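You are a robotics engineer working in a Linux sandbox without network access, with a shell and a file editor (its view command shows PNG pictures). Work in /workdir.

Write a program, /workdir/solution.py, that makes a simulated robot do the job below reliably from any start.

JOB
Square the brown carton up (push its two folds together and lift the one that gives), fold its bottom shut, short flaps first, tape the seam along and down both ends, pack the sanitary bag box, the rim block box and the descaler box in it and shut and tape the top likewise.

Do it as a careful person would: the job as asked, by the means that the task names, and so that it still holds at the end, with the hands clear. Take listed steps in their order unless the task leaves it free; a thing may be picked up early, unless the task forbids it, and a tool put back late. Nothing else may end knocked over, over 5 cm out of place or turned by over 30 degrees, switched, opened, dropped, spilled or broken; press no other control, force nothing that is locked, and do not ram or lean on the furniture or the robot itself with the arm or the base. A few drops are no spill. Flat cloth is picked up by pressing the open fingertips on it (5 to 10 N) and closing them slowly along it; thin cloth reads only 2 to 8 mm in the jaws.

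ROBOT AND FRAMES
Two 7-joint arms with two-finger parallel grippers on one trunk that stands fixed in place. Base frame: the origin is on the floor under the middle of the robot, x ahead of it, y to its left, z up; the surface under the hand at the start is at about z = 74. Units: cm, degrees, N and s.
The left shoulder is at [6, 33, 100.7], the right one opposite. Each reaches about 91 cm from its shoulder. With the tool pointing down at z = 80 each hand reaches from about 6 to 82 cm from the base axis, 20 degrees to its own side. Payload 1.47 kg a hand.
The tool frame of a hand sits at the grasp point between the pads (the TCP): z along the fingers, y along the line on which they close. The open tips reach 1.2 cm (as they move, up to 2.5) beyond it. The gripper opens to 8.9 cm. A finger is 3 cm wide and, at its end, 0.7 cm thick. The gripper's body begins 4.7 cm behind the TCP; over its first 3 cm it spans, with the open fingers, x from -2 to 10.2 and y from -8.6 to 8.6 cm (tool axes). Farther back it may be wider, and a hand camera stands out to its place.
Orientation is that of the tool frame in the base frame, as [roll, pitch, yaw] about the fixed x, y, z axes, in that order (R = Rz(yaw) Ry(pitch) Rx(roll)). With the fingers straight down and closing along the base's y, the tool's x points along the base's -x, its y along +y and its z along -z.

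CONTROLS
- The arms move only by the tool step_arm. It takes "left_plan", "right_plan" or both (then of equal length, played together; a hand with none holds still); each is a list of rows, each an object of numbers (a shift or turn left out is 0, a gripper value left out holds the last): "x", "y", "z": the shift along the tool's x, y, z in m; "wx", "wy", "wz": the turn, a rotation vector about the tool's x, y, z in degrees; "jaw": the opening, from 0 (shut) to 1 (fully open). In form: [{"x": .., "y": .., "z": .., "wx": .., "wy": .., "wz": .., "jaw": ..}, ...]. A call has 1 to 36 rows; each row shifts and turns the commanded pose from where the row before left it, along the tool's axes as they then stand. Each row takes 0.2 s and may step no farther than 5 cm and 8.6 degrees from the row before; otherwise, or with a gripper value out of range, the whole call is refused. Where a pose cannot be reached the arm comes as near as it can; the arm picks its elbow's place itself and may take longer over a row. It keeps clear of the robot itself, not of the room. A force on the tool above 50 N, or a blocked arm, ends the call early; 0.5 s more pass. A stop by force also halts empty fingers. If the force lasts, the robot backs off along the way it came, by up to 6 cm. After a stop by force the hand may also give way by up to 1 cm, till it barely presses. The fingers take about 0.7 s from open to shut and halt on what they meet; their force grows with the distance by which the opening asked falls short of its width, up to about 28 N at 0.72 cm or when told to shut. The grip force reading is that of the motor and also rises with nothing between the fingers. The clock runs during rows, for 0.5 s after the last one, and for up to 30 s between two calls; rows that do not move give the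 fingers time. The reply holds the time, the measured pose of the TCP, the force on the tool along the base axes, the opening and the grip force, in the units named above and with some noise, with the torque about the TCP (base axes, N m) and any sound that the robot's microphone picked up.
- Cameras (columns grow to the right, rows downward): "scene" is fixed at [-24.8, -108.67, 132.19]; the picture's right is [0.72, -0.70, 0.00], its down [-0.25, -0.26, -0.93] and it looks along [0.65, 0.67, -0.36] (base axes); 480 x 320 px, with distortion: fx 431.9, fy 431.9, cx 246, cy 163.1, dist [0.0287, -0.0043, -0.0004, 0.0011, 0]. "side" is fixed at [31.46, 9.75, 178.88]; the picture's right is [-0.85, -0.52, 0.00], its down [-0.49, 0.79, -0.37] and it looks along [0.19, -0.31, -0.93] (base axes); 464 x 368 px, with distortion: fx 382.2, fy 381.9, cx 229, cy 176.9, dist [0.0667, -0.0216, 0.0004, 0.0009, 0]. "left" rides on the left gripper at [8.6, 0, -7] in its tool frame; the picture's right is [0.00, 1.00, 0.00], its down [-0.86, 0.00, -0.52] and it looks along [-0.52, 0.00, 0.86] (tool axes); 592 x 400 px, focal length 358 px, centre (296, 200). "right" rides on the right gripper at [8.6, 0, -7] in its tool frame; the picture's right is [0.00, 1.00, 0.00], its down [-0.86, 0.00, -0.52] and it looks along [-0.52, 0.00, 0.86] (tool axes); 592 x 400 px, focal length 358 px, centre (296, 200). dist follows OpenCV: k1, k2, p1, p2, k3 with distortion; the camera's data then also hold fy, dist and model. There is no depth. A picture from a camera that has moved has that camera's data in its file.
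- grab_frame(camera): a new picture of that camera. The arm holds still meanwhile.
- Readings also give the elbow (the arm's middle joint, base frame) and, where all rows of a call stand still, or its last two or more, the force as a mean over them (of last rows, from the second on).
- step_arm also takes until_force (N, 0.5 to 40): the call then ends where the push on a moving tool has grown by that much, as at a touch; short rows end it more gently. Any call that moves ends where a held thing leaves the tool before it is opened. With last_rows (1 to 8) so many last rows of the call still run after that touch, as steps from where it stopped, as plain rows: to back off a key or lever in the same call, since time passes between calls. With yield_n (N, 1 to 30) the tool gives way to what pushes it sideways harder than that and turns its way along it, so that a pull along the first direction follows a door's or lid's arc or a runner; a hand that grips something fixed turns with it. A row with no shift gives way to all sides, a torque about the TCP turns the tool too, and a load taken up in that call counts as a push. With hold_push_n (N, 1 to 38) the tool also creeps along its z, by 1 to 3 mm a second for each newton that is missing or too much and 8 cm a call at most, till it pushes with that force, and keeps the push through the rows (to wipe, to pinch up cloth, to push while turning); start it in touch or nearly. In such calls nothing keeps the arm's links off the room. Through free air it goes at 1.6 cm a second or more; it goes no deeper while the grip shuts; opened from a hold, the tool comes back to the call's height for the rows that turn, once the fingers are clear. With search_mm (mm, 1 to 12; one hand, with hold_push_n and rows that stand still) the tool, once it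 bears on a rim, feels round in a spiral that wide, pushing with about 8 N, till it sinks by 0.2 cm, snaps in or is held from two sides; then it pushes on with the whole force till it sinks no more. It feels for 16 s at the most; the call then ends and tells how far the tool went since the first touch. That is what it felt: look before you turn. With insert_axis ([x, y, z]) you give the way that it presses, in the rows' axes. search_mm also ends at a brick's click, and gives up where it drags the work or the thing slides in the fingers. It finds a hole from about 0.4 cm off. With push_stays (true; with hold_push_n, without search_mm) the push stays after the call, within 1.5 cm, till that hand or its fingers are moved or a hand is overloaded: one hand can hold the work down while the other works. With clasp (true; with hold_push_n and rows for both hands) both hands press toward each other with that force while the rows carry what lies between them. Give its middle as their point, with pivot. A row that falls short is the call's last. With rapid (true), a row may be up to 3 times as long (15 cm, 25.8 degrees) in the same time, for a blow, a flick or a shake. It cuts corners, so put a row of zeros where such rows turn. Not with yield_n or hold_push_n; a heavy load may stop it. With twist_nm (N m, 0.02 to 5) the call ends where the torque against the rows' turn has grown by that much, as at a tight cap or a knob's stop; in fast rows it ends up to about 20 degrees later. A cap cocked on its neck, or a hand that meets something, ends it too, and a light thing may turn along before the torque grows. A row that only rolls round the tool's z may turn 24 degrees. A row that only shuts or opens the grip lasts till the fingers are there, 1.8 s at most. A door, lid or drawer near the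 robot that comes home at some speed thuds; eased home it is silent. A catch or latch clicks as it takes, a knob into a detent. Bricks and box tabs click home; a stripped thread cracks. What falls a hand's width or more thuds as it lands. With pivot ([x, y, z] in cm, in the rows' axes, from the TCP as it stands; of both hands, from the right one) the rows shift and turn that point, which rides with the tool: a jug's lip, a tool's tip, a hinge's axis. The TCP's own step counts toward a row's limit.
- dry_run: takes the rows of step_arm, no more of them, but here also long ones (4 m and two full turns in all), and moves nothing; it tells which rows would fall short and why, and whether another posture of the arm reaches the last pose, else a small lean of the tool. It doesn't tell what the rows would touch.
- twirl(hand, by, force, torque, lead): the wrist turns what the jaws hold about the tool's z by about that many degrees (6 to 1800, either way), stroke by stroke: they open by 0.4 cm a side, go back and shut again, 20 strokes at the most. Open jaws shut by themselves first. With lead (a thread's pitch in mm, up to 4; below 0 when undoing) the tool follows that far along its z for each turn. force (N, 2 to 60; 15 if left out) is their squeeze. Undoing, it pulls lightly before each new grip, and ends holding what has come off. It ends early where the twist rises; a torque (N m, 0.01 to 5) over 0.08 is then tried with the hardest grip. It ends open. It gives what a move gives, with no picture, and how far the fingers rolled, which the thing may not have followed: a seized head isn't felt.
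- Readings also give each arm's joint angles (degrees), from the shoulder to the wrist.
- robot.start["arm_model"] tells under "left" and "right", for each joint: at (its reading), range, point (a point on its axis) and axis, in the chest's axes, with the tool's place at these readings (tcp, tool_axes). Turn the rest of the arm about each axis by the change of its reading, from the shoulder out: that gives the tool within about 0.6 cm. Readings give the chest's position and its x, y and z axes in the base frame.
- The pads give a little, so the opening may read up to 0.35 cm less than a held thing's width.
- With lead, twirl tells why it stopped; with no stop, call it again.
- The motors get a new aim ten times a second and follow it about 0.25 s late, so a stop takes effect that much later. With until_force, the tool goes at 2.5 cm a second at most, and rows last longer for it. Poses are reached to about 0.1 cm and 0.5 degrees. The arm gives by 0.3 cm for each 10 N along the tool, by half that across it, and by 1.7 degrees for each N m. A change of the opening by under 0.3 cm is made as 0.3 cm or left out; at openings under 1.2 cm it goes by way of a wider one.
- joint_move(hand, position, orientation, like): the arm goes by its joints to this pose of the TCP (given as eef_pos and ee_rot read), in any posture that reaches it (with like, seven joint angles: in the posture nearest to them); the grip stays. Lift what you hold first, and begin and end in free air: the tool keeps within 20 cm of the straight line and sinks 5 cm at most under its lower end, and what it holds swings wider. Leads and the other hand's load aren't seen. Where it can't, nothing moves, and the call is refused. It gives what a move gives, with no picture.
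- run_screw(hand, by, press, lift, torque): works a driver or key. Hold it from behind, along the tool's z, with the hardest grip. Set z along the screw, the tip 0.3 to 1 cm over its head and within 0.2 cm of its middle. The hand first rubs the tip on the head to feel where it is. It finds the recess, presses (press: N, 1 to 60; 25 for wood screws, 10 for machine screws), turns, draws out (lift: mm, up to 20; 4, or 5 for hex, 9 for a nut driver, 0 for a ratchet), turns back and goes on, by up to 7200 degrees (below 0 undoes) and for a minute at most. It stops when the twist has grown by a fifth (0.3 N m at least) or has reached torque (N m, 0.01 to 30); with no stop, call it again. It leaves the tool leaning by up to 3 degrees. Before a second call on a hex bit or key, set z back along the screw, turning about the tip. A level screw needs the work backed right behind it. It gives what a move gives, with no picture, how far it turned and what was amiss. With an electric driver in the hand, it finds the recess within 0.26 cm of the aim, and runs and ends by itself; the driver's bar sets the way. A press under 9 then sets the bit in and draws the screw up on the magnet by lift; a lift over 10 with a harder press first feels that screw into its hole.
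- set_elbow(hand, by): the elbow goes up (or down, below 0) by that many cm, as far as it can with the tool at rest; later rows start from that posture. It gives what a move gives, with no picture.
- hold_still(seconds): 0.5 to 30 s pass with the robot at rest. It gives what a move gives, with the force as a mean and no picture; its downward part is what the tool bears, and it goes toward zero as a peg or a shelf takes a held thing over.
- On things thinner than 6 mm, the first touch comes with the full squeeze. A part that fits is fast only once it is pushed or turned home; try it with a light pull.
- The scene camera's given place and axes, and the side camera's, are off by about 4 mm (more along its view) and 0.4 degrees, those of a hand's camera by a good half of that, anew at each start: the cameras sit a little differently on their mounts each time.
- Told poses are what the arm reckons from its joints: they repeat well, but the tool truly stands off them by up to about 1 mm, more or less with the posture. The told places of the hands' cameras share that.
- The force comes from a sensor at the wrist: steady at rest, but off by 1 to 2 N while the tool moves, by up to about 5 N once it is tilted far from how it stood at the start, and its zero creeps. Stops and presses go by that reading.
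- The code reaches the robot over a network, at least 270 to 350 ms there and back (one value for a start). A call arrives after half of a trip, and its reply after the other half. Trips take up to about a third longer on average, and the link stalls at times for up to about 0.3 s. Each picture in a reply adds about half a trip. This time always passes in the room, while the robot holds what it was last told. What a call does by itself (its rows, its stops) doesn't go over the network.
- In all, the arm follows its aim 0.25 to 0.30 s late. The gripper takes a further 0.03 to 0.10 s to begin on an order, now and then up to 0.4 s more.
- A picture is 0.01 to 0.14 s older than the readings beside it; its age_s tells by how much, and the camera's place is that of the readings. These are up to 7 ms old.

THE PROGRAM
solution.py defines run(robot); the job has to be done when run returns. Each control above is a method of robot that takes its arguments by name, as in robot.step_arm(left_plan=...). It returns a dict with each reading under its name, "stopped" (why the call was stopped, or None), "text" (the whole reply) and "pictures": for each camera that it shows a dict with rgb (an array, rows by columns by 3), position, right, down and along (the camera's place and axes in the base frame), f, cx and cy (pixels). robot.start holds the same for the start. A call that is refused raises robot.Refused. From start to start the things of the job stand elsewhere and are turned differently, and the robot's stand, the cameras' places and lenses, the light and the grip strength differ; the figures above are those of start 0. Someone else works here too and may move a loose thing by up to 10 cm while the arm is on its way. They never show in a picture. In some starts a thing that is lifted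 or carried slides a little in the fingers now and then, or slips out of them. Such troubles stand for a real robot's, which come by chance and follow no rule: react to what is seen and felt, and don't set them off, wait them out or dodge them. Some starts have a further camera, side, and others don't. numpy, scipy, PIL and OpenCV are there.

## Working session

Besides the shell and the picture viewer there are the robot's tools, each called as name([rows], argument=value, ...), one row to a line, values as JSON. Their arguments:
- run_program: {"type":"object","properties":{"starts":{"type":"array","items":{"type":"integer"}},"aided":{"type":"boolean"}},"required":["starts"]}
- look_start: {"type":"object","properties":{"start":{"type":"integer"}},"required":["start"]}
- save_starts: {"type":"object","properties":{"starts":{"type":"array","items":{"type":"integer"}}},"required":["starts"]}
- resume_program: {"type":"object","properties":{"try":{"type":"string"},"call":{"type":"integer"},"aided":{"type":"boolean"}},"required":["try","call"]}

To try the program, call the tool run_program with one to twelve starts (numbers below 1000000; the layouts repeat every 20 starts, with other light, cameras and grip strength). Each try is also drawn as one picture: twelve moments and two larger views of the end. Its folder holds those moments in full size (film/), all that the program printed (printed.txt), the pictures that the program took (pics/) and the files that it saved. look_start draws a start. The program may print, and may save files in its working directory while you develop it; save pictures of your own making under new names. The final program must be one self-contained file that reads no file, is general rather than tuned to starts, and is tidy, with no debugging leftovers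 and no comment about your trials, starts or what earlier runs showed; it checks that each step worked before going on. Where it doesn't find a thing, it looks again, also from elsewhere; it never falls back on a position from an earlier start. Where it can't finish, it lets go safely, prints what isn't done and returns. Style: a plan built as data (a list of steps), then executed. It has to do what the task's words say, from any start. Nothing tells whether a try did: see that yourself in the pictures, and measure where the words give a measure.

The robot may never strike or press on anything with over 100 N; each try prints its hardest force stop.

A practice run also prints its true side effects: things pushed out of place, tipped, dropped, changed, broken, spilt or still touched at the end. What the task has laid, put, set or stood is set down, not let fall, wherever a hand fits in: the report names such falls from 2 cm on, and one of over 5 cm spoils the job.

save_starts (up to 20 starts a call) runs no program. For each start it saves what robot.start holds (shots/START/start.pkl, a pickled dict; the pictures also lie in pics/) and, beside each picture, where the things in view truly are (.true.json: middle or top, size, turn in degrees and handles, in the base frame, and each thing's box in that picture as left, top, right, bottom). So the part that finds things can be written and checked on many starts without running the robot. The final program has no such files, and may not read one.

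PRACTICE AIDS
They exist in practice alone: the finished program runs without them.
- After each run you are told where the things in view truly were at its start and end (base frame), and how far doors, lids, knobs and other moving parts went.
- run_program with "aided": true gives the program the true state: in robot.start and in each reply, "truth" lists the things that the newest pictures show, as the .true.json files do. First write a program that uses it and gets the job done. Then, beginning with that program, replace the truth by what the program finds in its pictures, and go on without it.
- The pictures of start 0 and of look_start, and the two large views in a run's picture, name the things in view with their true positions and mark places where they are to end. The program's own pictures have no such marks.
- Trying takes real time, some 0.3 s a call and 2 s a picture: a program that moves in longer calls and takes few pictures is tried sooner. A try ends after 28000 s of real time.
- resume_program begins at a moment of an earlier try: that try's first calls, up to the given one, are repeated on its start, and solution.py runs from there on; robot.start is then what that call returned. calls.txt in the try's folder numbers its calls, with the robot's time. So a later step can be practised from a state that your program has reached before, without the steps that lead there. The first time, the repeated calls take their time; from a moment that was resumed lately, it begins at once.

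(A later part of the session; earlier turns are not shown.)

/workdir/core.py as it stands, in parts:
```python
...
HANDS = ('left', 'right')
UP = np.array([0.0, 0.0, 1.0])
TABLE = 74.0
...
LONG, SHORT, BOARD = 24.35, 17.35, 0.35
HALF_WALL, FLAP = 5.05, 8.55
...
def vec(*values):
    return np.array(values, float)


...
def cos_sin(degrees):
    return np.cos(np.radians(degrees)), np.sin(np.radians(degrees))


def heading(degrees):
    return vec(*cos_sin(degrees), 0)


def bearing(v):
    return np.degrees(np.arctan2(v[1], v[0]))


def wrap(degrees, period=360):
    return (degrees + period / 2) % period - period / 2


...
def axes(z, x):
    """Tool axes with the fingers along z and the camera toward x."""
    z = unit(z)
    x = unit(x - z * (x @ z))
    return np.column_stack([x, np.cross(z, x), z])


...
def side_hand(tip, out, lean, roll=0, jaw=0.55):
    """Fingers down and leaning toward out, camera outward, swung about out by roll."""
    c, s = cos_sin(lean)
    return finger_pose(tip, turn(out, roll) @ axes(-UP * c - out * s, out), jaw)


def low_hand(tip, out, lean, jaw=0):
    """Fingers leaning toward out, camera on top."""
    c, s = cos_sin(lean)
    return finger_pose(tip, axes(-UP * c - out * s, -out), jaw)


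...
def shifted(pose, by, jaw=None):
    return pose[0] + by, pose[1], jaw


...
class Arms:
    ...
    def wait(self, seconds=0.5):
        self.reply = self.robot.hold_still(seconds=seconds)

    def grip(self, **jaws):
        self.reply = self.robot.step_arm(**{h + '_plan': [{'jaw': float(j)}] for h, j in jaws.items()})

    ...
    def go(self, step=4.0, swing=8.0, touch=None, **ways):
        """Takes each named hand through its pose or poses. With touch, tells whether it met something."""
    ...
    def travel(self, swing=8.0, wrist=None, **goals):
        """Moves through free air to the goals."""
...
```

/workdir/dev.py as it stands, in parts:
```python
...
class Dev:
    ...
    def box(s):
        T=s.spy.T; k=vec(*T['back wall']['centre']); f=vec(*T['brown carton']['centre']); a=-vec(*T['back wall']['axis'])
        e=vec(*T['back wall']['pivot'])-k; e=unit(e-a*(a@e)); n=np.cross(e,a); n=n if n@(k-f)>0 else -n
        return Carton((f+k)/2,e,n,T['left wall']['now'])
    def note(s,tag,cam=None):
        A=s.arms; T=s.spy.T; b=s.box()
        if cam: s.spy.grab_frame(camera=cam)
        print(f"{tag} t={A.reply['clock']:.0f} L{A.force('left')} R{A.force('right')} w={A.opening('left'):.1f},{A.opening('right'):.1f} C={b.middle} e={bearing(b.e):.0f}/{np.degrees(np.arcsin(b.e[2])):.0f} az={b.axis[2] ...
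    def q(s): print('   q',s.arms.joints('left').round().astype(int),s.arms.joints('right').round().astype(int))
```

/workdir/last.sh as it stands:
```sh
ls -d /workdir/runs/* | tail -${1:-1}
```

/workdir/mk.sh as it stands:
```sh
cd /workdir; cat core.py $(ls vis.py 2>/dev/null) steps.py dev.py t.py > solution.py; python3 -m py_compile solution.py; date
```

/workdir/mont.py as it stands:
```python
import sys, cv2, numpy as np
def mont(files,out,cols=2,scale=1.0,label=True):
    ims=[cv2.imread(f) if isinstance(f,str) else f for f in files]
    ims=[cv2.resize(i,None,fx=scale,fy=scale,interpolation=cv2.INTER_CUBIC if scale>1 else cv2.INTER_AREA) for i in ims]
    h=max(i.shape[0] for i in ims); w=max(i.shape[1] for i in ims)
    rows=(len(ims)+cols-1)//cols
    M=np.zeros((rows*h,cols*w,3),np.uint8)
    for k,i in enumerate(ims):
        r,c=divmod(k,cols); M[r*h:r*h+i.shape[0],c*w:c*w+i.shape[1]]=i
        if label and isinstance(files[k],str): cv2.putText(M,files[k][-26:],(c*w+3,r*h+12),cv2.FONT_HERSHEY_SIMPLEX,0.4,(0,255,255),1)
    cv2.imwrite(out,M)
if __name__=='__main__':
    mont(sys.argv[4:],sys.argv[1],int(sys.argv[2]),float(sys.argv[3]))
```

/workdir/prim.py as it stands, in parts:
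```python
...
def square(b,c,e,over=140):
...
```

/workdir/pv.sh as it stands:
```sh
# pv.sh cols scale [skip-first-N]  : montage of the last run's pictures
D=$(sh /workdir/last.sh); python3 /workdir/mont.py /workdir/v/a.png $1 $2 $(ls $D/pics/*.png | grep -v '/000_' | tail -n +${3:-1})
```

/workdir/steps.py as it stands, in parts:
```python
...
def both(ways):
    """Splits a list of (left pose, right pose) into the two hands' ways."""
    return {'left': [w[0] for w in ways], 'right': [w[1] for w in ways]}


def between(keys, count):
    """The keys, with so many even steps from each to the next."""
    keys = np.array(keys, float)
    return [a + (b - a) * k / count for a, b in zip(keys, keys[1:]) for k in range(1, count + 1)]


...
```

```bash
cd /workdir; for r in 028 029 030 031; do echo "== $r"; sed -n '/^def run/,$p' runs/${r}_start1/solution.py | cut -c1-240 | head -14; done; echo; sed -n '/^def run/,$p' runs/035_start1/solution.py | cut -c1-240;  grep -n "def run" -A25 runs/018_start1/solution.py | cut -c1-220 | tail -22
```

```text
== 028
def run(robot):
    b=Bot(robot); b.quiet=True
    C=V(45.2,-20.3,74); e=dirv(-157); n=np.cross(UP,e); top=C+UP*18.9
    p,R=b.cmd['right']; b.move('right',(p-0.9*UP,R),step=0.5); frep(b,'press')
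    p,R=b.cmd['left']; b.move('left',(p+8*UP-6*n,R),(p+12*UP-16*n,R))
    L=lambda a,z: low_hand(top+8*e+a*n+z*UP,-n,66)
    print(b.q('left')); b.travel('left',*L(-14,8)[:2]); print(b.q('left'))
    b.move('left',L(-7,5),L(-3.5,4),L(-2.2,2),L(-1.8,0.2),step=2); b.move('left',L(1.3,0.2),L(1.3,-0.6),step=1); frep(b,'hold')
    p,R=b.cmd['right']; b.move('right',(p+8*UP+5*n,R)); frep(b,'off')
    G=Gun(V(50.7,-53.5,76.9),-4)
    b.travel('right',G.p-14*G.R[:,2],G.R,j7=-40); b.go(right=(G.p-12*G.R[:,2],G.R,0.5))
    b.go(right=(G.p,G.R),step=2); b.jaw(right=0); b.go(right=(G.p+25*UP+V(5,0,0),G.R),step=3); frep(b,'gun'); print(b.q('right'))
    b.go(right=G.hold(C-14*e+12*n+UP*22,e,0)); frep(b,'up'); print(b.q('right'))
    b.go(right=[G.hold(C-15.5*e+UP*21,e,0),G.hold(C-15*e+UP*13.5,e,0)]); b.wait(); frep(b,'ready'); print(b.q('right'))
== 029
def run(robot):
    b=Bot(robot); b.quiet=True
    C=V(45.2,-20.3,74); e=dirv(-157); n=np.cross(UP,e); top=C+UP*18.9
    G=Gun(V(50.7,-53.5,76.9),-4); T=10
    b.go(right=G.hold(C-6*e+14*n+UP*24,e,20)); print(b.q('right'))
    b.go(right=[G.hold(C-15.5*e+UP*21,e,15),G.hold(C-15*e+UP*13.5,e,T)]); b.wait(); frep(b,'ready'); print(b.q('right'))
    b.pic('scene'); print(b.T['red tape gun'])
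    F0=b.F('right')
    def rep(s): 
        d=b.F('right')-F0; print(s,'F e/n/z %.1f %.1f %.1f'%(d@e,d@n,d[2]),b.T['brown carton']['centre'],b.T['front bottom flap']['now'],b.last['stopped'] and b.last['stopped'][:20],[k for k in b.T if 'tape' in k and 'gun' not in k],[l for 
    b.go(right=G.hold(C-12*e+UP*13.5,e,T),until_force=2,step=0.5); rep('touch')
    s0=(b.cmd['right'][0]-G.hold(C+UP*13.5,e,T)[0])@e; print('s0',s0)
    if s0>-12.5: return
    b.go(right=G.hold(C+(s0+0.7)*e+UP*13.5,e,T)); b.wait(1); rep('press')
== 030
def run(robot):
    b=Bot(robot); b.quiet=True
    C=V(45.2,-20.3,74); e=dirv(-157); n=np.cross(UP,e); top=C+UP*18.9
    G=Gun(V(50.7,-53.5,76.9),-4); T=10
    b.pic('right')
    def g(tag):
        p,R=b.pose('right'); t=b.T['red tape gun']; print(tag,'gun in tool',R.T@(V(*t['centre'])-p),R.T@(V(*t['handles'][0])-p),b.last['right_gripper_width'],b.last['right_grasp_force'],b.last['stopped'])
    b.wait(); g('0'); print('nominal',-G.Rg.T@G.pg)
    p0,R0=b.cmd['right']; p1,R1=G.hold(C-6*e+14*n+UP*24,e,20); rv=Rot.from_matrix(R0.T@R1).as_rotvec()
    for k in (.2,.4,.6,.8,1):
        b.go(right=(p0+(p1-p0)*k,R0@Rot.from_rotvec(rv*k).as_matrix()),turn=5); g(k)
    b.go(right=[G.hold(C-15.5*e+UP*21,e,15),G.hold(C-15*e+UP*13.5,e,T)],turn=5,step=2.5); b.wait(); frep(b,'ready'); g('ready')
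    F0=b.F('right'); b.pic('scene')
    def rep(s): 
== 031
def run(robot):
    b=Bot(robot); b.quiet=True
    C=V(45.2,-20.3,74); e=dirv(-157); n=np.cross(UP,e); top=C+UP*18.9
    G=Gun(V(50.7,-53.5,76.9),-4); T=25
    b.pic('right')
    def g():
        p,R=b.pose('right'); t=b.T['red tape gun']; return R.T@(V(*t['centre'])-p)
    b.go(right=[G.hold(C-10*e+6*n+UP*23,e,T+10),G.hold(C-15.5*e+UP*21,e,T),G.hold(C-15*e+UP*13.5,e,T)],turn=5,step=2.5); b.wait(); frep(b,'ready'); print(b.q('right'),g())
    F0=b.F('right'); b.pic('scene')
    def rep(s): 
        d=b.F('right')-F0; print(s,'F e/n/z %.1f %.1f %.1f'%(d@e,d@n,d[2]),b.T['brown carton']['centre'],b.T['front bottom flap']['now'],b.last['stopped'] and b.last['stopped'][:20],[k for k in b.T if 'tape' in k and 'gun' not in k],[l for 
    b.go(right=G.hold(C-12*e+UP*13.5,e,T),until_force=2,step=0.5); rep('touch')
    s0=(b.cmd['right'][0]-G.hold(C+UP*13.5,e,T)[0])@e; print('s0',s0)
    if s0>-12.5: return

def run(robot):
    b=Bot(robot); b.quiet=True
    C=V(45.3,-20.0,74); e=dirv(-157); n=np.cross(UP,e); top=C+UP*18.9
    T=8; G=Gun(V(0,0,0),0,44.9,(-5.63,-0.15))
    def roller():
        p,R=b.pose('right'); x=p+R@G.Rg.T@(V(14.15,-5.05,0)-G.pg)-C; return V(x@e,x@n,x[2])
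    b.wait(); F0=b.F('right'); b.pic('scene')
    def rep(s): 
        d=b.F('right')-F0; print(s,roller(),'F %.1f %.1f %.1f'%(d@e,d@n,d[2]),b.T['brown carton']['centre'][:2],b.T['front bottom flap']['now'],b.last['stopped'] and b.last['stopped'][:20],[l[7:] for l in b.last['text'].split('\n') if 'hear
    L=lambda s,a,z: low_hand(top+s*e+a*n+z*UP,-n,66)
    b.move('left',L(8,0.4,-1.2),step=0.5); rep('hold')
    def go(*ks):
        for s,z,t in ks: b.go(right=G.hold(C+s*e+z*UP,e,t),step=0.6,turn=4); rep('')
    go((-14,11.5,5),(-12.7,11.5,5),(-12.4,12.3,5),(-12.1,13.1,5),(-11.8,14,5),(-11.8,16,8),(-12,18.3,8),(-12.8,19.6,8),(-12.4,20.2,8),(-11.3,19.7,8),(-1,19.7,8))
    b.pic('side')
    b.move('left',L(8,0.7,1.5),L(4,-5.5,1.5),L(4,-5.5,-1.2),step=1)
    go((11.5,19.7,45),(13,19.4,55),(13.2,18.6,60),(12.3,17.5,60),(12,15,60),(12,12,60),(12.1,12,50),(12.4,12,44),(16,13,44))
    b.go(right=G.hold(C+10*e+14*n+28*UP,e,35),step=2,turn=4)
    b.move('left',L(4,-8,8)); b.pic('side')
    b.look('left',top+12*e-4*UP,unit(-e*0.6+0.7*n-UP*0.5),28,-UP)
164:def run(robot):
165-    b=Bot(robot); b.quiet=True
166-    C,e,n,th=box(b)
167-    ya=np.degrees(np.arctan2(e[1],e[0]))
168-    def pinch(C,ya,th,z,jaw=None):
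169-        R=frame(-UP,-dirv(ya+th)); e=dirv(ya)
170-        return (C-12.17*e+UP*z,R,jaw),(C+12.17*e+UP*z,R,jaw)
171-    def go(ws,**kw):
172-        w=[pinch(*x) for x in ws]; b.go(left=[x[0] for x in w],right=[x[1] for x in w],**kw)
173-    b.go(left=(b.cmd['left'][0]+V(0,5,20),b.cmd['left'][1]),right=(b.cmd['right'][0]+V(0,-5,20),b.cmd['right'][1]))
174-    l,r=pinch(C,ya,th,33); b.reach('left',*l[:2]); b.reach('right',*r[:2])
175-    go([(C,ya,th,33,0.6),(C,ya,th,25.4,0.6)]); frep(b,'down')
176-    b.jaw(left=0,right=0); frep(b,'pinch')
177-    W=V(45,-20,74)
178-    go([(C,ya,th,26.4)]+[(C+(W-C)*t,ya+(-110-ya)*t,th+(90-th)*t,26.4) for t in np.linspace(0,1,12)[1:]]); frep(b,'moved')
179-    go([(W,-110,t,26.4) for t in np.linspace(90,135,10)]); b.wait(1); frep(b,'over')
180-    go([(W,-110,t,26.4) for t in np.linspace(135,90,10)]); b.wait(1); frep(b,'back'); print(b.last['left_ft_torque'],b.last['right_ft_torque'])
181-    go([(W,-110,90,25.35)],step=0.5); b.jaw(left=0.5,right=0.5); go([(W,-110,90,32)]); frep(b,'rel')
182-    C,e,n,th=box(b)
```

```bash
cd /workdir; python3 - <<'E'
s=open('core.py').read()
s+='''
    def rim(self, along, across, height):
        """A point over the upper end of the standing carton, in cm along e and toward the robot."""
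        return self.middle + along * self.e + across * np.cross(self.e, UP) + (HALF_WALL + height) * UP
'''
open('core.py','w').write(s)
s=open('steps.py').read()
s+='''

def square_up(job, box, middle, yaw):
    """Holds the standing carton by its short flaps, works its creases past square and sets it down square."""
    def hands(x, y, yaw, angle, height, jaw=None):
        frame = axes(-UP, heading(yaw + angle))
        return [(vec(x, y, TABLE + height) + s * LONG / 2 * heading(yaw), frame, jaw) for s in (-1, 1)]

    arms, start = job.arms, (*box.middle[:2], bearing(box.e), box.angle)
    end = (*middle[:2], start[2] + wrap(yaw - start[2]))
    arms.travel(**dict(zip(HANDS, hands(*start, 33, 0.6))))
    arms.go(step=2, **both([hands(*start, 25.4)]))
    arms.grip(left=0, right=0); job.note('pinch')
    keys = [(*start, 25.4), (*start, 26.4), (*end[:2], start[2], 90, 26.4), (*end[:2], start[2], 135, 26.4)]
    arms.go(swing=5, **both([hands(*k) for k in between(keys, 8)]))
    arms.wait(1); job.note('over')
    arms.go(swing=5, **both([hands(*k) for k in between([keys[-1], (*end, 90, 26.4)], 10)]))
    arms.go(step=0.5, **both([hands(*end, 90, 25.35)])); job.note('square')
    arms.grip(left=0.5, right=0.5)
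    arms.go(**both([hands(*end, 90, 33)])); job.note('free')


def on_flap(hinge, out, angle, radius):
    """A point on a flap's outer face, when it is folded in by that angle."""
    c, s = cos_sin(angle)
    return hinge + radius * (c * UP - s * out) + 0.2 * (c * out + s * UP)


def fold_hand(hinge, out, angle, lean=15):
    """A shut hand, nearly upright, that holds a flap at that angle."""
    if angle <= 90 - lean:
        return side_hand(on_flap(hinge, out, angle, 7.3), out, lean, jaw=0)
    pose = side_hand(on_flap(hinge, out, angle, 4.3), out, lean, jaw=0)
    return shifted(pose, -3 * pose[1][:, 0], 0)


def crease_short_flaps(job, box):
    """Folds both short flaps in past level, so that they stay nearly shut."""
    def hands(angle, lift=0.0):
        return [shifted(fold_hand(box.rim(s * LONG / 2, 0, -BOARD), s * box.e, angle), lift * UP, 0) for s in (-1, 1)]

    arms = job.arms
    arms.travel(**dict(zip(HANDS, hands(-20, 7))))
    arms.go(step=2, **both([hands(a) for a in np.linspace(-20, 122, 21)]))
    job.note('creased')
    arms.wait(6)
    arms.go(step=2, **both([hands(a) for a in np.linspace(122, 66, 9)] + [hands(60, 10)])); job.note('let go')


def shut_long_flaps(job, box):
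    """The right hand keeps both short flaps down till the near long flap lies over them, then shuts the far one."""
    arms, e, near = job.arms, box.e, np.cross(box.e, UP)

    def keeper(height, back=0.0):
        return low_hand(box.rim(-5.3 + back, -2.8, height), e, 66)

    def folder(angle, lift=0.0):
        tip = on_flap(box.rim(0, SHORT / 2, 0), near, angle, np.interp(angle, [0, 45], [6, 7.3]))
        return low_hand(tip + lift * UP + max(0, 3 * cos_sin(24 - angle)[1]) * near, near, 66)

    def far_hand(angle, lift=0.0):
        return shifted(fold_hand(box.rim(-3, -SHORT / 2, 0), -near, angle), lift * UP, 0)

    arms.travel(left=folder(-35, 8), right=keeper(14)); job.q()
    arms.go(step=2, left=folder(-35), right=keeper(3.5)); job.note('over', 'side')
    arms.go(step=0.6, right=keeper(-0.8)); job.note('kept', 'side')
    arms.go(step=1, left=[folder(a) for a in np.linspace(-35, 45, 11)]); job.note('45', 'side')
    arms.go(step=1, right=[keeper(2, 1), keeper(4, 4)], left=folder(46)); job.note('off')
    arms.go(step=2, right=[keeper(8, 7), keeper(14, 9)], left=[folder(48), folder(60)]); job.note('off')
    arms.go(step=1, left=[folder(a) for a in (70, 80, 90)] + [folder(90, -0.7)]); job.note('first', 'side')
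    arms.travel(right=far_hand(-35, 8)); job.q()
    arms.go(step=2, right=[far_hand(a) for a in np.linspace(-35, 90, 18)] + [far_hand(90, -0.6)]); job.note('second', 'side')
    arms.go(step=1, left=[seam_hand(box, *k) for k in ((0, 1.4, 0.5), (8, 1.4, 0.5), (8, -0.7, 0.5), (8, -0.7, -0.9))]); job.note('held')
    arms.go(step=2, right=far_hand(90, 12)); job.note('shut', 'side')


def seam_hand(box, along, across, height):
    """The left hand, reaching in low from the robot's side to press on the shut flaps."""
    return low_hand(box.rim(along, across, height), np.cross(box.e, UP), 66)
'''
open('steps.py','w').write(s)
E
cat > t.py <<'E'
def run(robot):
    job=Dev(robot); A=job.arms; job.note('start')
    square_up(job,job.box(),vec(45,-21,0),240); job.q()
    b=job.box()
    crease_short_flaps(job,b); job.q()
    shut_long_flaps(job,b); job.q()
E
sh mk.sh
```

```text
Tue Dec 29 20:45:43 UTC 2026
```

resume_program(try="040_start1", call=37, aided=true)

```text
start 1: the program ran to its end; ended at 167 s after 32 calls; force stops 0; side effects: none; picture: runs/041_start1/film.png
truly, at the start (base frame, cm): brown carton middle [47.6, -11.6, 74.2], turned -108.0 degrees; sanitary bag box middle [58.8, 11.9, 75.4], turned 88.0 degrees; brown carton inside top [43.4, -10.2, 82.8], turned -108.0 degrees; rim block box middle [33.9, 16.1, 76.0], turned 83.0 degrees; descaler box middle [44.2, 9.6, 76.3], turned 77.0 degrees; brown carton left bottom flap middle [40.2, -5.4, 74.9], turned to 0.0 degrees (shut 90.0, open 0.0); brown carton back wall middle [42.4, -27.7, 75.2], turned to 178.0 degrees (shut 90.0, open 0.0); brown carton left wall middle [48.7, -8.2, 74.9], turned to 2.0 degrees (shut 90.0, open 0.0); brown carton back bottom flap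 middle [33.4, -24.8, 75.2], turned to 0.0 degrees (shut 90.0, open 0.0); brown carton back top flap middle [51.3, -30.6, 75.2], turned to 0.0 degrees (shut 90.0, open 0.0); brown carton front bottom flap middle [38.7, -8.7, 74.2], turned to 0.0 degrees (shut 90.0, open 0.0); brown carton left top flap middle [57.3, -11.0, 74.9], turned to 0.0 degrees (shut 90.0, open 0.0); brown carton front top flap middle [56.6, -14.5, 74.2], turned to 0.0 degrees (shut 90.0, open 0.0); red tape gun middle [50.7, -53.5, 76.9], turned -4.0 degrees
truly, at the end (base frame, cm): brown carton middle [45.8, -22.5, 87.6], turned -115.0 degrees; sanitary bag box middle [58.8, 11.9, 75.4], turned 88.0 degrees; brown carton inside top [53.7, -26.1, 92.1], turned -115.0 degrees; rim block box middle [33.9, 16.1, 76.0], turned 83.0 degrees; descaler box middle [44.2, 9.6, 76.3], turned 77.0 degrees; brown carton front bottom flap middle [45.8, -22.5, 97.0], turned to 0.6 degrees (shut 90.0, open 0.0); brown carton right bottom flap middle [50.3, -33.9, 93.8], turned to 69.8 degrees (shut 90.0, open 0.0); brown carton right wall middle [48.5, -37.5, 87.6], turned to 87.8 degrees (shut 90.0, open 0.0); brown carton left bottom flap middle [56.8, -19.0, 93.8], turned to 69.9 degrees (shut 90.0, open 0.0); brown carton front top flap middle [45.8, -22.5, 78.3], turned to 0.2 degrees (shut 90.0, open 0.0); brown carton back bottom flap middle [61.4, -30.4, 97.0], turned to -1.0 degrees (shut 90.0, open 0.0); brown carton right top flap middle [48.4, -37.5, 78.7], turned to 0.2 degrees (shut 90.0, open 0.0); brown carton back wall middle [61.3, -30.4, 87.6], turned to 92.2 degrees (shut 90.0, open 0.0); brown carton left wall middle [58.7, -15.4, 87.6], turned to 87.8 degrees (shut 90.0, open 0.0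); brown carton back top flap middle [61.2, -30.3, 78.3], turned to 1.2 degrees (shut 90.0, open 0.0); brown carton left top flap middle [58.7, -15.4, 78.7], turned to -0.1 degrees (shut 90.0, open 0.0)
truly, parts that move: brown carton left bottom flap turns from 90 (shut) to 0 (open) degrees: 0 at the start, -0.3 to 117.8 on the way, 69.9 at the end; brown carton back wall turns from 90 (shut) to 0 (open) degrees: 178 at the start, 45 to 178 on the way, 92.2 at the end; brown carton left wall turns from 90 (shut) to 0 (open) degrees: 2 at the start, 2 to 135 on the way, 87.8 at the end; brown carton back bottom flap turns from 90 (shut) to 0 (open) degrees: 0 at the start, -8.1 to 0.2 on the way, -1 at the end; brown carton back top flap turns from 90 (shut) to 0 (open) degrees: 0 at the start, 0 to 4.5 on the way, 1.2 at the end; brown carton front bottom flap turns from 90 (shut) to 0 (open) degrees: 0 at the start, 0 to 9.3 on the way, 0.6 at the end; brown carton left top flap turns from 90 (shut) to 0 (open) degrees: 0 at the start, -0.1 to 0.1 on the way, -0.1 at the end; brown carton front top flap turns from 90 (shut) to 0 (open) degrees: 0 at the start, -0.3 to 2.2 on the way, 0.2 at the end
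start t=81 L[ 0.1  0.  -0.3] R[ 0.2 -0.1 -0.4] w=5.3,4.9 C=[ 43.5 -22.8  87.6] e=-92/0 az=-1.00 th=56 b:0,0,0,-1 t:0,0,1,0 
pinch t=88 L[-0.1 -0.3 -0.3] R[-0.2  0.4 -0.1] w=0.4,0.4 C=[ 43.5 -22.8  87.6] e=-92/0 az=-1.00 th=56 b:0,0,0,-1 t:0,0,1,0 
over t=97 L[-1.1 -0.4 -0.9] R[ 0.9  0.1 -0.5] w=0.4,0.4 C=[ 45.  -21.   88.6] e=-93/0 az=-1.00 th=135 b:0,0,0,-1 t:0,0,1,0 
square t=103 L[0.3 0.1 0.1] R[ 0.5 -0.1  0.5] w=0.4,0.4 C=[ 45.  -21.   87.7] e=-120/0 az=-1.00 th=90 b:0,0,0,-1 t:0,0,1,0 
free t=106 L[ 0.3 -0.3 -0.8] R[ 0.2 -0.2 -0.2] w=4.4,4.4 C=[ 45.  -21.   87.6] e=-120/0 az=-1.00 th=90 b:0,0,0,-1 t:0,0,1,0 
   q [ 32  37  24  50 -14  95  20] [ 22 -30 -15 127  -8  82  40]
creased t=115 L[-0.4  0.   4.5] R[1.3 1.8 4.1] w=0.0,0.0 C=[ 45.1 -20.9  87.6] e=-121/0 az=-1.00 th=88 b:117,117,0,-1 t:0,0,1,0 
let go t=125 L[ 0.1  0.3 -0.7] R[ 0.2 -0.5  0.2] w=0.0,0.0 C=[ 45.  -21.   87.6] e=-121/0 az=-1.00 th=88 b:69,70,0,-1 t:0,0,1,0 
   q [ 33  34  16  54   5  88 106] [  4 -32  -3 130  11  74 119]
   q [  6 -32  53 139 -67  10 100] [ 70 -56 -58 149  10  18 -62]
over t=134 L[ 0.1  0.  -0.4] R[0.9 0.2 0.6] w=0.0,0.0 C=[ 45.  -21.   87.6] e=-121/0 az=-1.00 th=88 b:69,70,0,-1 t:0,0,1,0 
kept t=137 L[ 0.  -0.1 -0.4] R[1.8 0.1 3.4] w=0.0,0.0 C=[ 45.  -21.   87.6] e=-121/0 az=-1.00 th=88 b:95,89,0,-1 t:0,0,1,0 
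45 t=142 L[-3.2  2.3  2.8] R[ 2.8 -1.1  2.8] w=0.0,0.0 C=[ 49.4 -23.6  87.6] e=-123/0 az=-1.00 th=89 b:94,89,9,-1 t:0,0,0,4 
off t=145 L[ 0.2 -0.1 -0.4] R[0.9 0.5 0.6] w=0.0,0.0 C=[ 49.7 -25.5  87.6] e=-132/0 az=-1.00 th=89 b:69,70,1,-1 t:0,0,0,1 
off t=147 L[ 0.  -0.3 -0.4] R[1.  0.3 0.5] w=0.0,0.0 C=[ 50.6 -26.2  87.6] e=-132/0 az=-1.00 th=88 b:69,70,1,-1 t:0,0,0,1 
first t=150 L[-0.4  0.  -0.6] R[0.8 0.4 0.4] w=0.0,0.0 C=[ 51.5 -27.   87.6] e=-132/0 az=-1.00 th=88 b:69,69,1,-1 t:0,0,0,1 
   q [-54 -70  89 122 -52 -28 116] [ 37  39 -63  58  39 114  19]
second t=160 L[-0.3  0.2 -0.3] R[0.1 0.5 0.6] w=0.0,0.0 C=[ 51.6 -26.7  87.6] e=-131/0 az=-1.00 th=88 b:91,69,1,-1 t:0,0,0,1 
held t=164 L[-0.3  0.1 -0.3] R[ 0.9 -0.3  1.3] w=0.0,0.0 C=[ 53.6 -26.5  87.6] e=-116/0 az=-1.00 th=88 b:91,69,1,-1 t:0,0,0,1 
shut t=166 L[ 0.1  0.2 -0.5] R[-0.1  0.   0. ] w=0.0,0.0 C=[ 53.5 -26.4  87.6] e=-116/0 az=-1.00 th=88 b:69,69,0,-1 t:0,0,0,1 
   q [-59 -58 104 108 -56  -8 114] [ 81  20 -84  92  27 100  27]
```

```bash
cd /workdir; sh pv.sh 3 0.9 2; for r in 019 020 021 022 023; do echo == $r; cut -c1-150 runs/${r}_start1/printed.txt | head -24; done
```

```text
== 019
   #  C=[ 45.05 -20.05  87.6 ] e=-111.0 a=[-0. -0. -1.] [36.9, -17.1, 87.6] -110.0 90 wall [90.0, 90.0] b:0,0,0,0 t:-1,0,1,1
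pre t=108 FL [ 0.3  0.  -0.2] FR [ 0.1 -0.1  0.2] err [0.0, 0.0] 
   #  [36.9, -17.1, 87.6] -110.0 90 wall [90.0, 90.0] b:0,0,0,0 t:-1,0,1,1
20 t=112 FL [ 1.2  3.9 -0.2] FR [-0.8 -3.9  1.2] err [0.2, 0.1] 
   #  [37.0, -16.9, 87.6] -110.0 90 wall [89.0, 89.0] b:18,19,0,0 t:-1,0,1,1
45 t=114 FL [1.7 3.4 0.9] FR [-0.6 -3.3  1.9] err [0.2, 0.1] 
   #  [37.0, -16.9, 87.6] -110.0 90 wall [88.9, 88.9] b:43,44,0,0 t:-1,0,1,1
70 t=118 FL [0.8 2.4 1.7] FR [ 0.6 -2.   2.8] err [0.2, 0.1] 
   #  [37.0, -16.8, 87.6] -110.0 90 wall [88.9, 88.9] b:68,68,0,0 t:-1,0,1,1
90 t=120 FL [1.5 0.8 4. ] FR [-0.6 -1.6  4.6] err [0.4, 0.2] 
   #  [37.0, -16.8, 87.6] -110.0 90 wall [88.9, 88.9] b:84,87,0,0 t:-1,0,1,1
110 t=123 FL [0.4 0.5 4.1] FR [1.5 1.  4.2] err [0.4, 0.2] 
   #  [37.0, -16.8, 87.6] -110.0 90 wall [88.9, 88.9] b:104,106,0,0 t:-1,0,1,1
130 t=126 FL [ 1.  -2.3  3.2] FR [0.2 1.6 4. ] err [0.5, 0.2] 
   #  [37.0, -16.8, 87.6] -110.0 90 wall [88.8, 88.8] b:123,126,0,0 t:-1,0,1,1
110 t=129 FL [-1.2 -1.4  2.3] FR [1.  1.1 2.5] err [0.2, 0.1] 
   #  [36.9, -16.9, 87.6] -110.0 90 wall [88.6, 88.6] b:108,108,0,0 t:-1,0,1,0
90 t=132 FL [0.2 0.  1. ] FR [ 0.1 -0.1  1.4] err [0.1, 0.1] 
   #  [36.9, -16.8, 87.6] -110.0 90 wall [88.6, 88.6] b:89,89,0,0 t:-1,0,1,1
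70 t=135 FL [0.4 0.  0.2] FR [ 0.1 -0.1  0.1] err [0.0, 0.0] 
   #  [36.9, -16.8, 87.6] -110.0 90 wall [88.6, 88.6] b:69,69,0,0 t:-1,0,1,1
50 t=138 FL [ 0.   0.  -0.3] FR [ 0.3  0.  -0.1] err [0.1, 0.1] 
   #  [36.9, -16.8, 87.6] -110.0 90 wall [88.6, 88.6] b:68,69,0,0 t:-1,0,1,1
rel t=140 FL [-0.1 -0.4  0.1] FR [ 0.1 -0.3  0.1] err [0.1, 0.1] 
== 020
   #  C=[ 45.   -20.05  87.6 ] e=-111.6 a=[-0. -0. -1.] [36.9, -16.8, 87.6] -110.0 90 wall [88.6, 88.6] b:68,69,0,0 t:-1,0,1,1
pinch t=159 FL [ 0.2  0.1 -0.2] FR [-0.1  0.1  0. ] err [0.1, 0.1] 
   #  [36.9, -16.8, 87.7] -110.0 90 wall [88.1, 88.1] b:68,69,0,0 t:-1,0,1,0
turned t=163 FL [ 0.1  0.6 -0.8] FR [-0.1 -0.3  1.1] err [0.1, 0.1] 
   #  [42.3, -11.8, 87.7] -160.0 90 wall [87.9, 87.9] b:67,69,0,0 t:-1,0,1,0
   #  C=[ 45.1  -20.05  87.6 ] e=-161.1 a=[-0. -0. -1.] [42.4, -11.8, 87.6] -160.0 90 wall [87.9, 87.9] b:67,69,0,0 t:-1,0,1,0
pre t=172 FL [ 0.3  0.1 -0.1] FR [-0.1  0.1  0. ] err [0.1, 0.1] 
   #  [42.4, -11.8, 87.6] -160.0 90 wall [87.9, 87.9] b:67,69,0,0 t:-1,0,1,0
[ 43.7   0.3  11.3 112.3   5.2  53.1 162.5] [ 22.6   6.7 -25.3 101.   16.6  79.4  63.1]
30 t=175 FL [-27.1  17.5  12.8] FR [ 27.4 -15.7   4.3] err [1.8, 2.1] 
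   #  [40.0, -13.7, 87.6] -144.0 90 wall [89.9, 89.8] b:68,69,6,6 t:-1,0,0,1
60 t=177 FL [-1.8  0.6 -0.6] FR [ 1.6 -0.5  0.8] err [0.1, 0.2] 
   #  [38.3, -15.7, 87.6] -130.0 90 wall [89.3, 89.3] b:68,69,4,5 t:-1,0,-1,1
80 t=180 FL [-2.7  0.1 -0.9] FR [ 3.1 -0.5 -0.5] err [0.1, 0.1] 
   #  [37.5, -17.5, 87.6] -120.0 90 wall [89.8, 89.8] b:68,70,5,6 t:-1,0,0,0
90 t=183 FL [-3.3  0.2 -1.1] FR [ 3.4  0.  -0.5] err [0.1, 0.1] 
   #  [37.7, -18.7, 87.7] -114.0 87 wall [89.7, 89.7] b:68,70,5,6 t:-1,0,0,0
== 021
   #  C=[ 45.   -20.05  87.6 ] e=-111.6 a=[-0. -0. -1.] [36.9, -16.8, 87.6] -110.0 90 wall [88.6, 88.6] b:68,69,0,0 t:-1,0,1,1
over t=155 FL [-0.9 -2.5  2.8] FR [1.1 2.7 3.3] err [0.4, 0.2] 
   #  [36.9, -16.8, 87.6] -110.0 90 wall [88.1, 88.1] b:152,154,0,0 t:-1,0,1,1
rel t=160 FL [-0.2  0.2 -0.3] FR [ 0.1 -0.1  0.1] err [0.1, 0.1] 
   #  [36.9, -16.8, 87.6] -110.0 90 wall [88.1, 88.1] b:80,81,0,0 t:-1,0,1,1
pinch t=163 FL [-0.5  0.5 -0.1] FR [ 0.5 -0.4  0. ] err [0.0, 0.1] 
   #  [36.9, -16.8, 87.6] -110.0 90 wall [87.9, 87.9] b:80,81,0,0 t:-1,0,1,1
turned t=168 FL [ 0.1  1.2 -0.3] FR [ 0.6 -1.3 -0.1] err [0.1, 0.1] 
   #  [42.3, -11.8, 87.6] -160.0 90 wall [87.7, 87.7] b:80,81,0,0 t:-1,0,1,0
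   #  C=[ 45.   -20.05  87.6 ] e=-160.7 a=[-0. -0. -1.] [42.3, -11.8, 87.6] -160.0 90 wall [88.0, 88.0] b:80,81,0,0 t:-1,0,1,0
pre t=176 FL [ 0.2  0.1 -0.5] FR [ 0.1 -0.2  0.1] err [0.1, 0.1] 
   #  [42.3, -11.8, 87.6] -160.0 90 wall [88.0, 88.0] b:80,81,0,0 t:-1,0,1,0
30 t=179 FL [-14.2   9.9   8.4] FR [ 14.4 -10.6   4.3] err [0.9, 1.3] 
   #  [41.0, -12.8, 87.6] -152.0 90 wall [89.9, 89.9] b:81,82,18,18 t:-1,0,0,0
60 t=182 FL [-3.6  2.5  2.5] FR [ 3.7 -1.6  1.6] err [0.0, 0.0] 
   #  [39.4, -14.9, 87.6] -138.0 90 wall [89.9, 89.9] b:82,82,19,18 t:-1,0,-1,1
== 022
   #  C=[ 45.   -20.05  87.6 ] e=-111.6 a=[-0. -0. -1.] [36.9, -16.8, 87.6] -110.0 90 wall [88.6, 88.6] b:68,69,0,0 t:-1,0,1,1
hold t=156 3.8 3.9 125.2 127.7
hold t=167 3.4 3.5 125.5 127.9
hold t=188 3.4 3.6 125.6 127.9
rel t=191 0.4 0.1 76.0 77.5
rel t=195 0.4 0.3 76.0 77.5
hold t=199 2.8 4.3 154.9 156.0
hold t=203 2.9 3.9 154.9 156.2
hold t=214 2.8 3.8 155.0 156.2
hold t=225 2.8 3.6 155.0 156.2
rel t=228 0.7 0.1 94.8 95.6
rel t=232 0.5 0.1 94.8 95.6
== 023
   #  C=[ 44.95 -20.05  87.6 ] e=-111.4 a=[-0. -0. -1.] [36.9, -16.8, 87.6] -110.0 90 wall [87.9, 87.9] b:94,95,0,0 t:-1,0,1,0
pinch t=237 FL [-0.2  0.2 -0.2] FR [ 0.5  0.1 -0.1] err [0.1, 0.1] 
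   #  [36.9, -16.8, 87.6] -110.0 90 wall [87.7, 87.7] b:94,95,0,0 t:-1,0,1,0
turned t=242 FL [-1.6  0.6  0.9] FR [ 1.2 -0.2  1.2] err [0.1, 0.2] 
   #  [42.4, -11.8, 87.6] -160.0 90 wall [87.7, 87.7] b:94,95,0,0 t:-1,0,1,0
   #  C=[ 45.   -20.05  87.6 ] e=-161.0 a=[-0. -0. -1.] [42.4, -11.8, 87.6] -160.0 90 wall [87.7, 87.7] b:94,95,0,0 t:-1,0,1,0
pre t=251 FL [ 0.3  0.2 -0.3] FR [ 0.  -0.4 -0.1] err [0.1, 0.1] 
   #  [42.4, -11.8, 87.6] -160.0 90 wall [87.7, 87.7] b:94,95,0,0 t:-1,0,1,0
30 t=254 FL [-3.7  4.   2.1] FR [ 3.2 -4.   2.7] err [0.2, 0.5] 
   #  [41.9, -11.9, 87.6] -157.0 90 wall [87.7, 87.7] b:94,95,26,24 t:-1,0,1,0
60 t=257 FL [-0.1  2.3  4. ] FR [ 0.5 -2.   4.3] err [0.5, 0.4] 
   #  [42.0, -12.1, 87.6] -157.0 90 wall [87.7, 87.7] b:94,95,55,55 t:-1,0,0,1
80 t=260 FL [0.5 0.2 4.2] FR [ 0.  -0.7  4.3] err [0.5, 0.4] 
   #  [41.9, -12.0, 87.6] -157.0 90 wall [87.7, 87.7] b:94,95,75,74 t:-1,0,1,0
92 t=263 FL [1.1 0.3 3.6] FR [-2.5 -0.3  6.6] err [0.4, 0.5] 
   #  [42.0, -12.0, 87.6] -157.0 90 wall [87.8, 87.8] b:94,95,87,83 t:-1,0,0,1
slid t=265 FL [-0.6  2.2  3.7] FR [-1.1 -2.2  6. ] err [0.0, 0.5] 
   #  [42.0, -12.2, 87.6] -157.0 90 wall [87.8, 87.8] b:94,95,89,83 t:-1,0,0,2
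off t=266 FL [-0.1  1.6  3.4] FR [ 0.2 -0.1  0. ] err [0.0, 0.1] 
   #  [42.0, -12.2, 87.6] -157.0 90 wall [87.8, 87.8] b:94,95,89,46 t:-1,0,0,2
```

View /workdir/v/a.png

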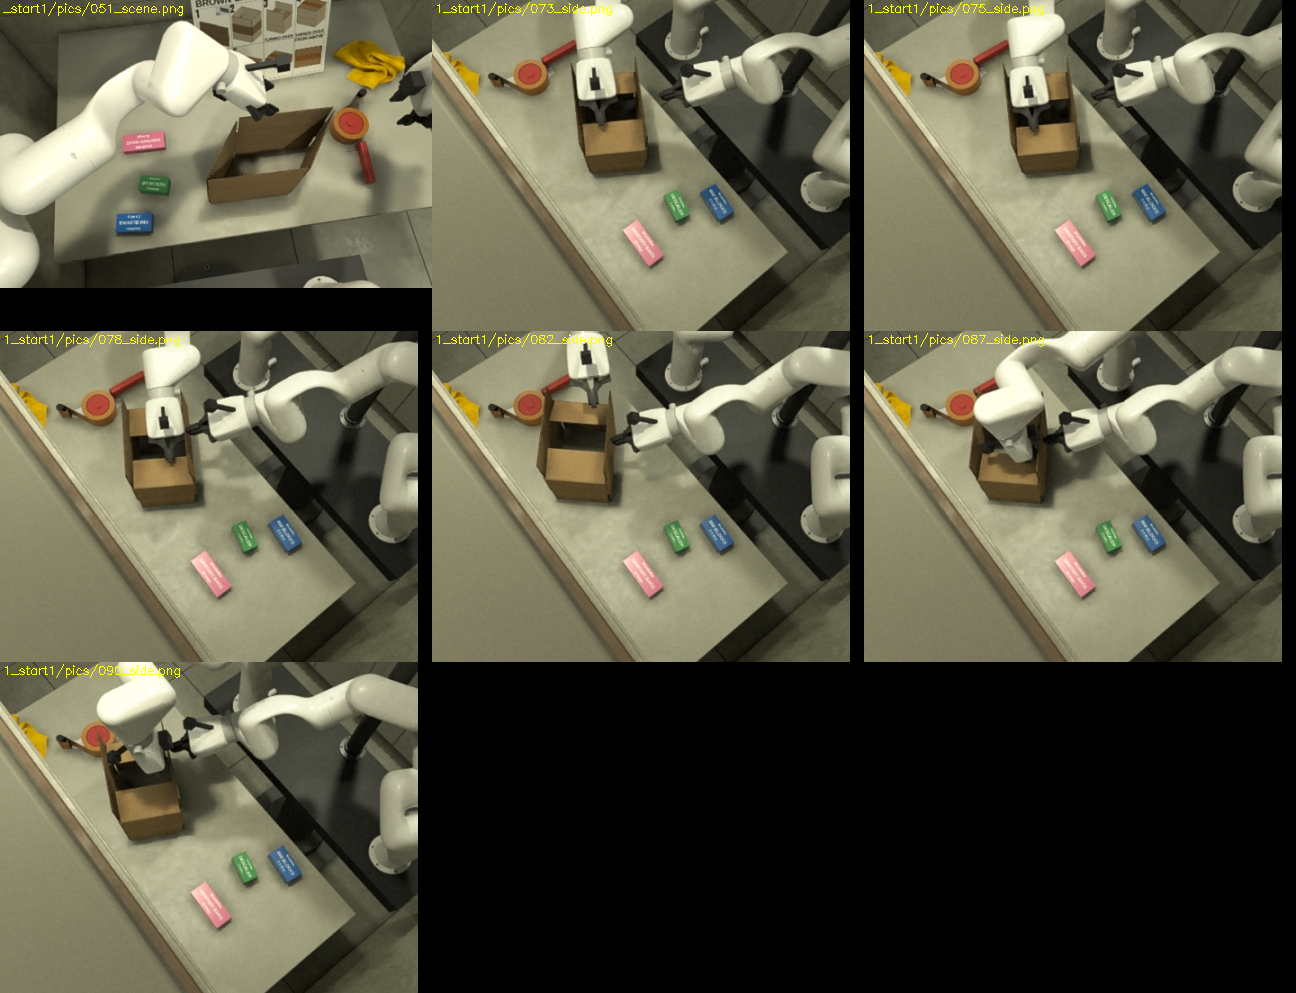

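```bash
cd /workdir; grep -n . runs/041_start1/calls.txt | sed -n '50,60p'; python3 - <<'E'
s=open('steps.py').read()
s=s.replace("arms.go(step=0.6, right=keeper(-0.8)); job.note('kept', 'side')","arms.go(step=0.8, right=keeper(-3.3)); job.note('kept')")
s=s.replace("arms.go(step=1, left=[folder(a) for a in np.linspace(-35, 45, 11)]); job.note('45', 'side')",
"""arms.go(step=1, left=[folder(a) for a in np.linspace(-35, 15, 6)]); job.note('15')
    arms.go(step=1, left=[folder(a) for a in np.linspace(15, 30, 4)]); job.note('30')
    arms.go(step=1, left=[folder(a) for a in np.linspace(30, 46, 4)]); job.note('45', 'side')""")
s=s.replace("np.interp(angle, [0, 45], [6, 7.3])","np.interp(angle, [0, 24], [6.5, 7.6])")
s=s.replace("job.note('over', 'side')","job.note('over')")
open('steps.py','w').write(s)
E
cat > t.py <<'E'
def run(robot):
    job=Dev(robot); A=job.arms; job.note('start')
    b=job.box()
    shut_long_flaps(job,b); job.q()
E
sh mk.sh; cat runs/041_start1/calls.txt | awk '$2>120 && $2<135'
```

```text
50:50 114.8 s step_arm
51:51 121.6 s hold_still
52:52 125.4 s step_arm
53:53 131.7 s step_arm
54:54 133.9 s step_arm
55:55 134.2 s grab_frame
56:56 136.8 s step_arm
57:57 137.1 s grab_frame
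58:58 142.3 s step_arm
59:59 142.7 s grab_frame
60:60 145.1 s step_arm
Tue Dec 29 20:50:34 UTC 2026
51 121.6 s hold_still
52 125.4 s step_arm
53 131.7 s step_arm
54 133.9 s step_arm
55 134.2 s grab_frame
```

resume_program(try="041_start1", call=52, aided=true)

```text
start 1: the program ran to its end; ended at 170 s after 19 calls; force stops 0; side effects: none; picture: runs/042_start1/film.png
truly, at the start (base frame, cm): brown carton middle [47.6, -11.6, 74.2], turned -108.0 degrees; sanitary bag box middle [58.8, 11.9, 75.4], turned 88.0 degrees; brown carton inside top [43.4, -10.2, 82.8], turned -108.0 degrees; rim block box middle [33.9, 16.1, 76.0], turned 83.0 degrees; descaler box middle [44.2, 9.6, 76.3], turned 77.0 degrees; brown carton left bottom flap middle [40.2, -5.4, 74.9], turned to 0.0 degrees (shut 90.0, open 0.0); brown carton back wall middle [42.4, -27.7, 75.2], turned to 178.0 degrees (shut 90.0, open 0.0); brown carton left wall middle [48.7, -8.2, 74.9], turned to 2.0 degrees (shut 90.0, open 0.0); brown carton back bottom flap middle [33.4, -24.8, 75.2], turned to 0.0 degrees (shut 90.0, open 0.0); brown carton back top flap middle [51.3, -30.6, 75.2], turned to 0.0 degrees (shut 90.0, open 0.0); brown carton front bottom flap middle [38.7, -8.7, 74.2], turned to 0.0 degrees (shut 90.0, open 0.0); brown carton left top flap middle [57.3, -11.0, 74.9], turned to 0.0 degrees (shut 90.0, open 0.0); brown carton front top flap middle [56.6, -14.5, 74.2], turned to 0.0 degrees (shut 90.0, open 0.0); red tape gun middle [50.7, -53.5, 76.9], turned -4.0 degrees
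truly, at the end (base frame, cm): brown carton middle [44.9, -22.4, 87.6], turned -111.0 degrees; sanitary bag box middle [58.8, 11.9, 75.4], turned 88.0 degrees; brown carton inside top [53.0, -25.5, 92.1], turned -111.0 degrees; rim block box middle [33.9, 16.1, 76.0], turned 83.0 degrees; descaler box middle [44.2, 9.6, 76.3], turned 77.0 degrees; brown carton front bottom flap middle [45.5, -22.6, 97.0], turned to 8.3 degrees (shut 90.0, open 0.0); brown carton right bottom flap middle [50.1, -33.4, 93.8], turned to 69.9 degrees (shut 90.0, open 0.0); brown carton right wall middle [48.5, -37.2, 87.6], turned to 87.8 degrees (shut 90.0, open 0.0); brown carton left bottom flap middle [55.6, -18.4, 92.5], turned to 87.6 degrees (shut 90.0, open 0.0); brown carton front top flap middle [44.9, -22.4, 78.3], turned to -0.0 degrees (shut 90.0, open 0.0); brown carton back bottom flap middle [60.9, -29.2, 97.0], turned to -1.0 degrees (shut 90.0, open 0.0); brown carton right top flap middle [48.5, -37.1, 78.7], turned to 0.2 degrees (shut 90.0, open 0.0); brown carton back wall middle [60.9, -29.2, 87.6], turned to 92.2 degrees (shut 90.0, open 0.0); brown carton left wall middle [57.3, -14.4, 87.6], turned to 87.8 degrees (shut 90.0, open 0.0); brown carton back top flap middle [60.8, -29.2, 78.3], turned to 1.1 degrees (shut 90.0, open 0.0); brown carton left top flap middle [57.3, -14.4, 78.7], turned to -0.1 degrees (shut 90.0, open 0.0)
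truly, parts that move: brown carton left bottom flap turns from 90 (shut) to 0 (open) degrees: 0 at the start, -0.3 to 117.8 on the way, 87.6 at the end; brown carton back wall turns from 90 (shut) to 0 (open) degrees: 178 at the start, 45 to 178 on the way, 92.2 at the end; brown carton left wall turns from 90 (shut) to 0 (open) degrees: 2 at the start, 2 to 135 on the way, 87.8 at the end; brown carton back bottom flap turns from 90 (shut) to 0 (open) degrees: 0 at the start, -1.1 to 0 on the way, -1 at the end; brown carton back top flap turns from 90 (shut) to 0 (open) degrees: 0 at the start, 0 to 13.3 on the way, 1.1 at the end; brown carton front bottom flap turns from 90 (shut) to 0 (open) degrees: 0 at the start, 0 to 27.8 on the way, 8.3 at the end; brown carton left top flap turns from 90 (shut) to 0 (open) degrees: 0 at the start, -0.1 to 0 on the way, -0.1 at the end; brown carton front top flap turns from 90 (shut) to 0 (open) degrees: 0 at the start, -0.4 to 1.5 on the way, -0 at the end
start t=127 L[ 0.2  0.  -0.6] R[ 0.2 -0.5  0.1] w=0.0,0.0 C=[ 45.  -21.   87.6] e=-121/0 az=-1.00 th=88 b:69,70,0,-1 t:0,0,1,0 
   q [  5 -35  53 141 -59   7  92] [ 69 -56 -58 150   9  17 -60]
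over t=136 L[ 0.  -0.1 -0.2] R[1.  0.2 0.6] w=0.0,0.0 C=[ 45.  -21.   87.6] e=-121/0 az=-1.00 th=88 b:69,70,0,-1 t:0,0,1,0 
kept t=139 L[ 0.  -0.1 -0.3] R[0.8 0.1 5. ] w=0.0,0.0 C=[ 45.  -21.   87.6] e=-122/0 az=-1.00 th=88 b:113,110,0,-1 t:0,0,1,0 
15 t=142 L[-2.1  1.8  0.5] R[ 2.6 -0.9  4. ] w=0.0,0.0 C=[ 45.4 -21.1  87.8] e=-121/0 az=-1.00 th=88 b:114,111,9,-1 t:0,0,1,1 
30 t=144 L[-3.3  2.1  3. ] R[ 2.2 -1.   3.6] w=0.0,0.0 C=[ 46.5 -21.9  87.8] e=-121/-0 az=-1.00 th=88 b:114,111,15,-1 t:0,0,1,9 
45 t=145 L[-3.   2.5  5.6] R[ 2.3 -0.6  3.3] w=0.0,0.0 C=[ 46.9 -22.1  87.5] e=-121/-0 az=-1.00 th=88 b:113,109,27,-1 t:0,0,1,13 
off t=149 L[-1.   0.2  0. ] R[1.9 0.  0.4] w=0.0,0.0 C=[ 48.6 -24.9  87.6] e=-134/0 az=-1.00 th=89 b:79,72,9,-1 t:0,0,0,1 
off t=151 L[-0.5  0.1 -0.1] R[0.8 0.4 0.3] w=0.0,0.0 C=[ 49.7 -25.9  87.6] e=-133/0 az=-1.00 th=89 b:79,72,9,-1 t:0,0,0,1 
first t=153 L[-0.2  0.4 -0.4] R[0.8 0.4 0.3] w=0.0,0.0 C=[ 51.1 -27.1  87.6] e=-134/0 az=-1.00 th=89 b:79,72,9,-1 t:0,0,0,1 
   q [-55 -66  92 123 -45 -26 106] [ 37  38 -62  58  39 114  20]
second t=163 L[-0.3  0.1 -0.1] R[-0.4 -0.1  1. ] w=0.0,0.0 C=[ 51.1 -27.2  87.6] e=-133/0 az=-1.00 th=88 b:91,70,9,-1 t:0,0,0,1 
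held t=168 L[-1.3  0.1  0.2] R[ 1.5 -0.8  1.2] w=0.0,0.0 C=[ 53.  -27.1  87.6] e=-120/0 az=-1.00 th=88 b:91,69,10,-1 t:0,0,0,1 
shut t=170 L[ 0.1  0.  -0.3] R[-0.1  0.2  0. ] w=0.0,0.0 C=[ 52.9 -25.8  87.6] e=-113/0 az=-1.00 th=88 b:87,69,8,-1 t:0,0,0,1 
   q [-58 -58 103 110 -45 -10 104] [ 80  18 -82  92  26  99  29]
```

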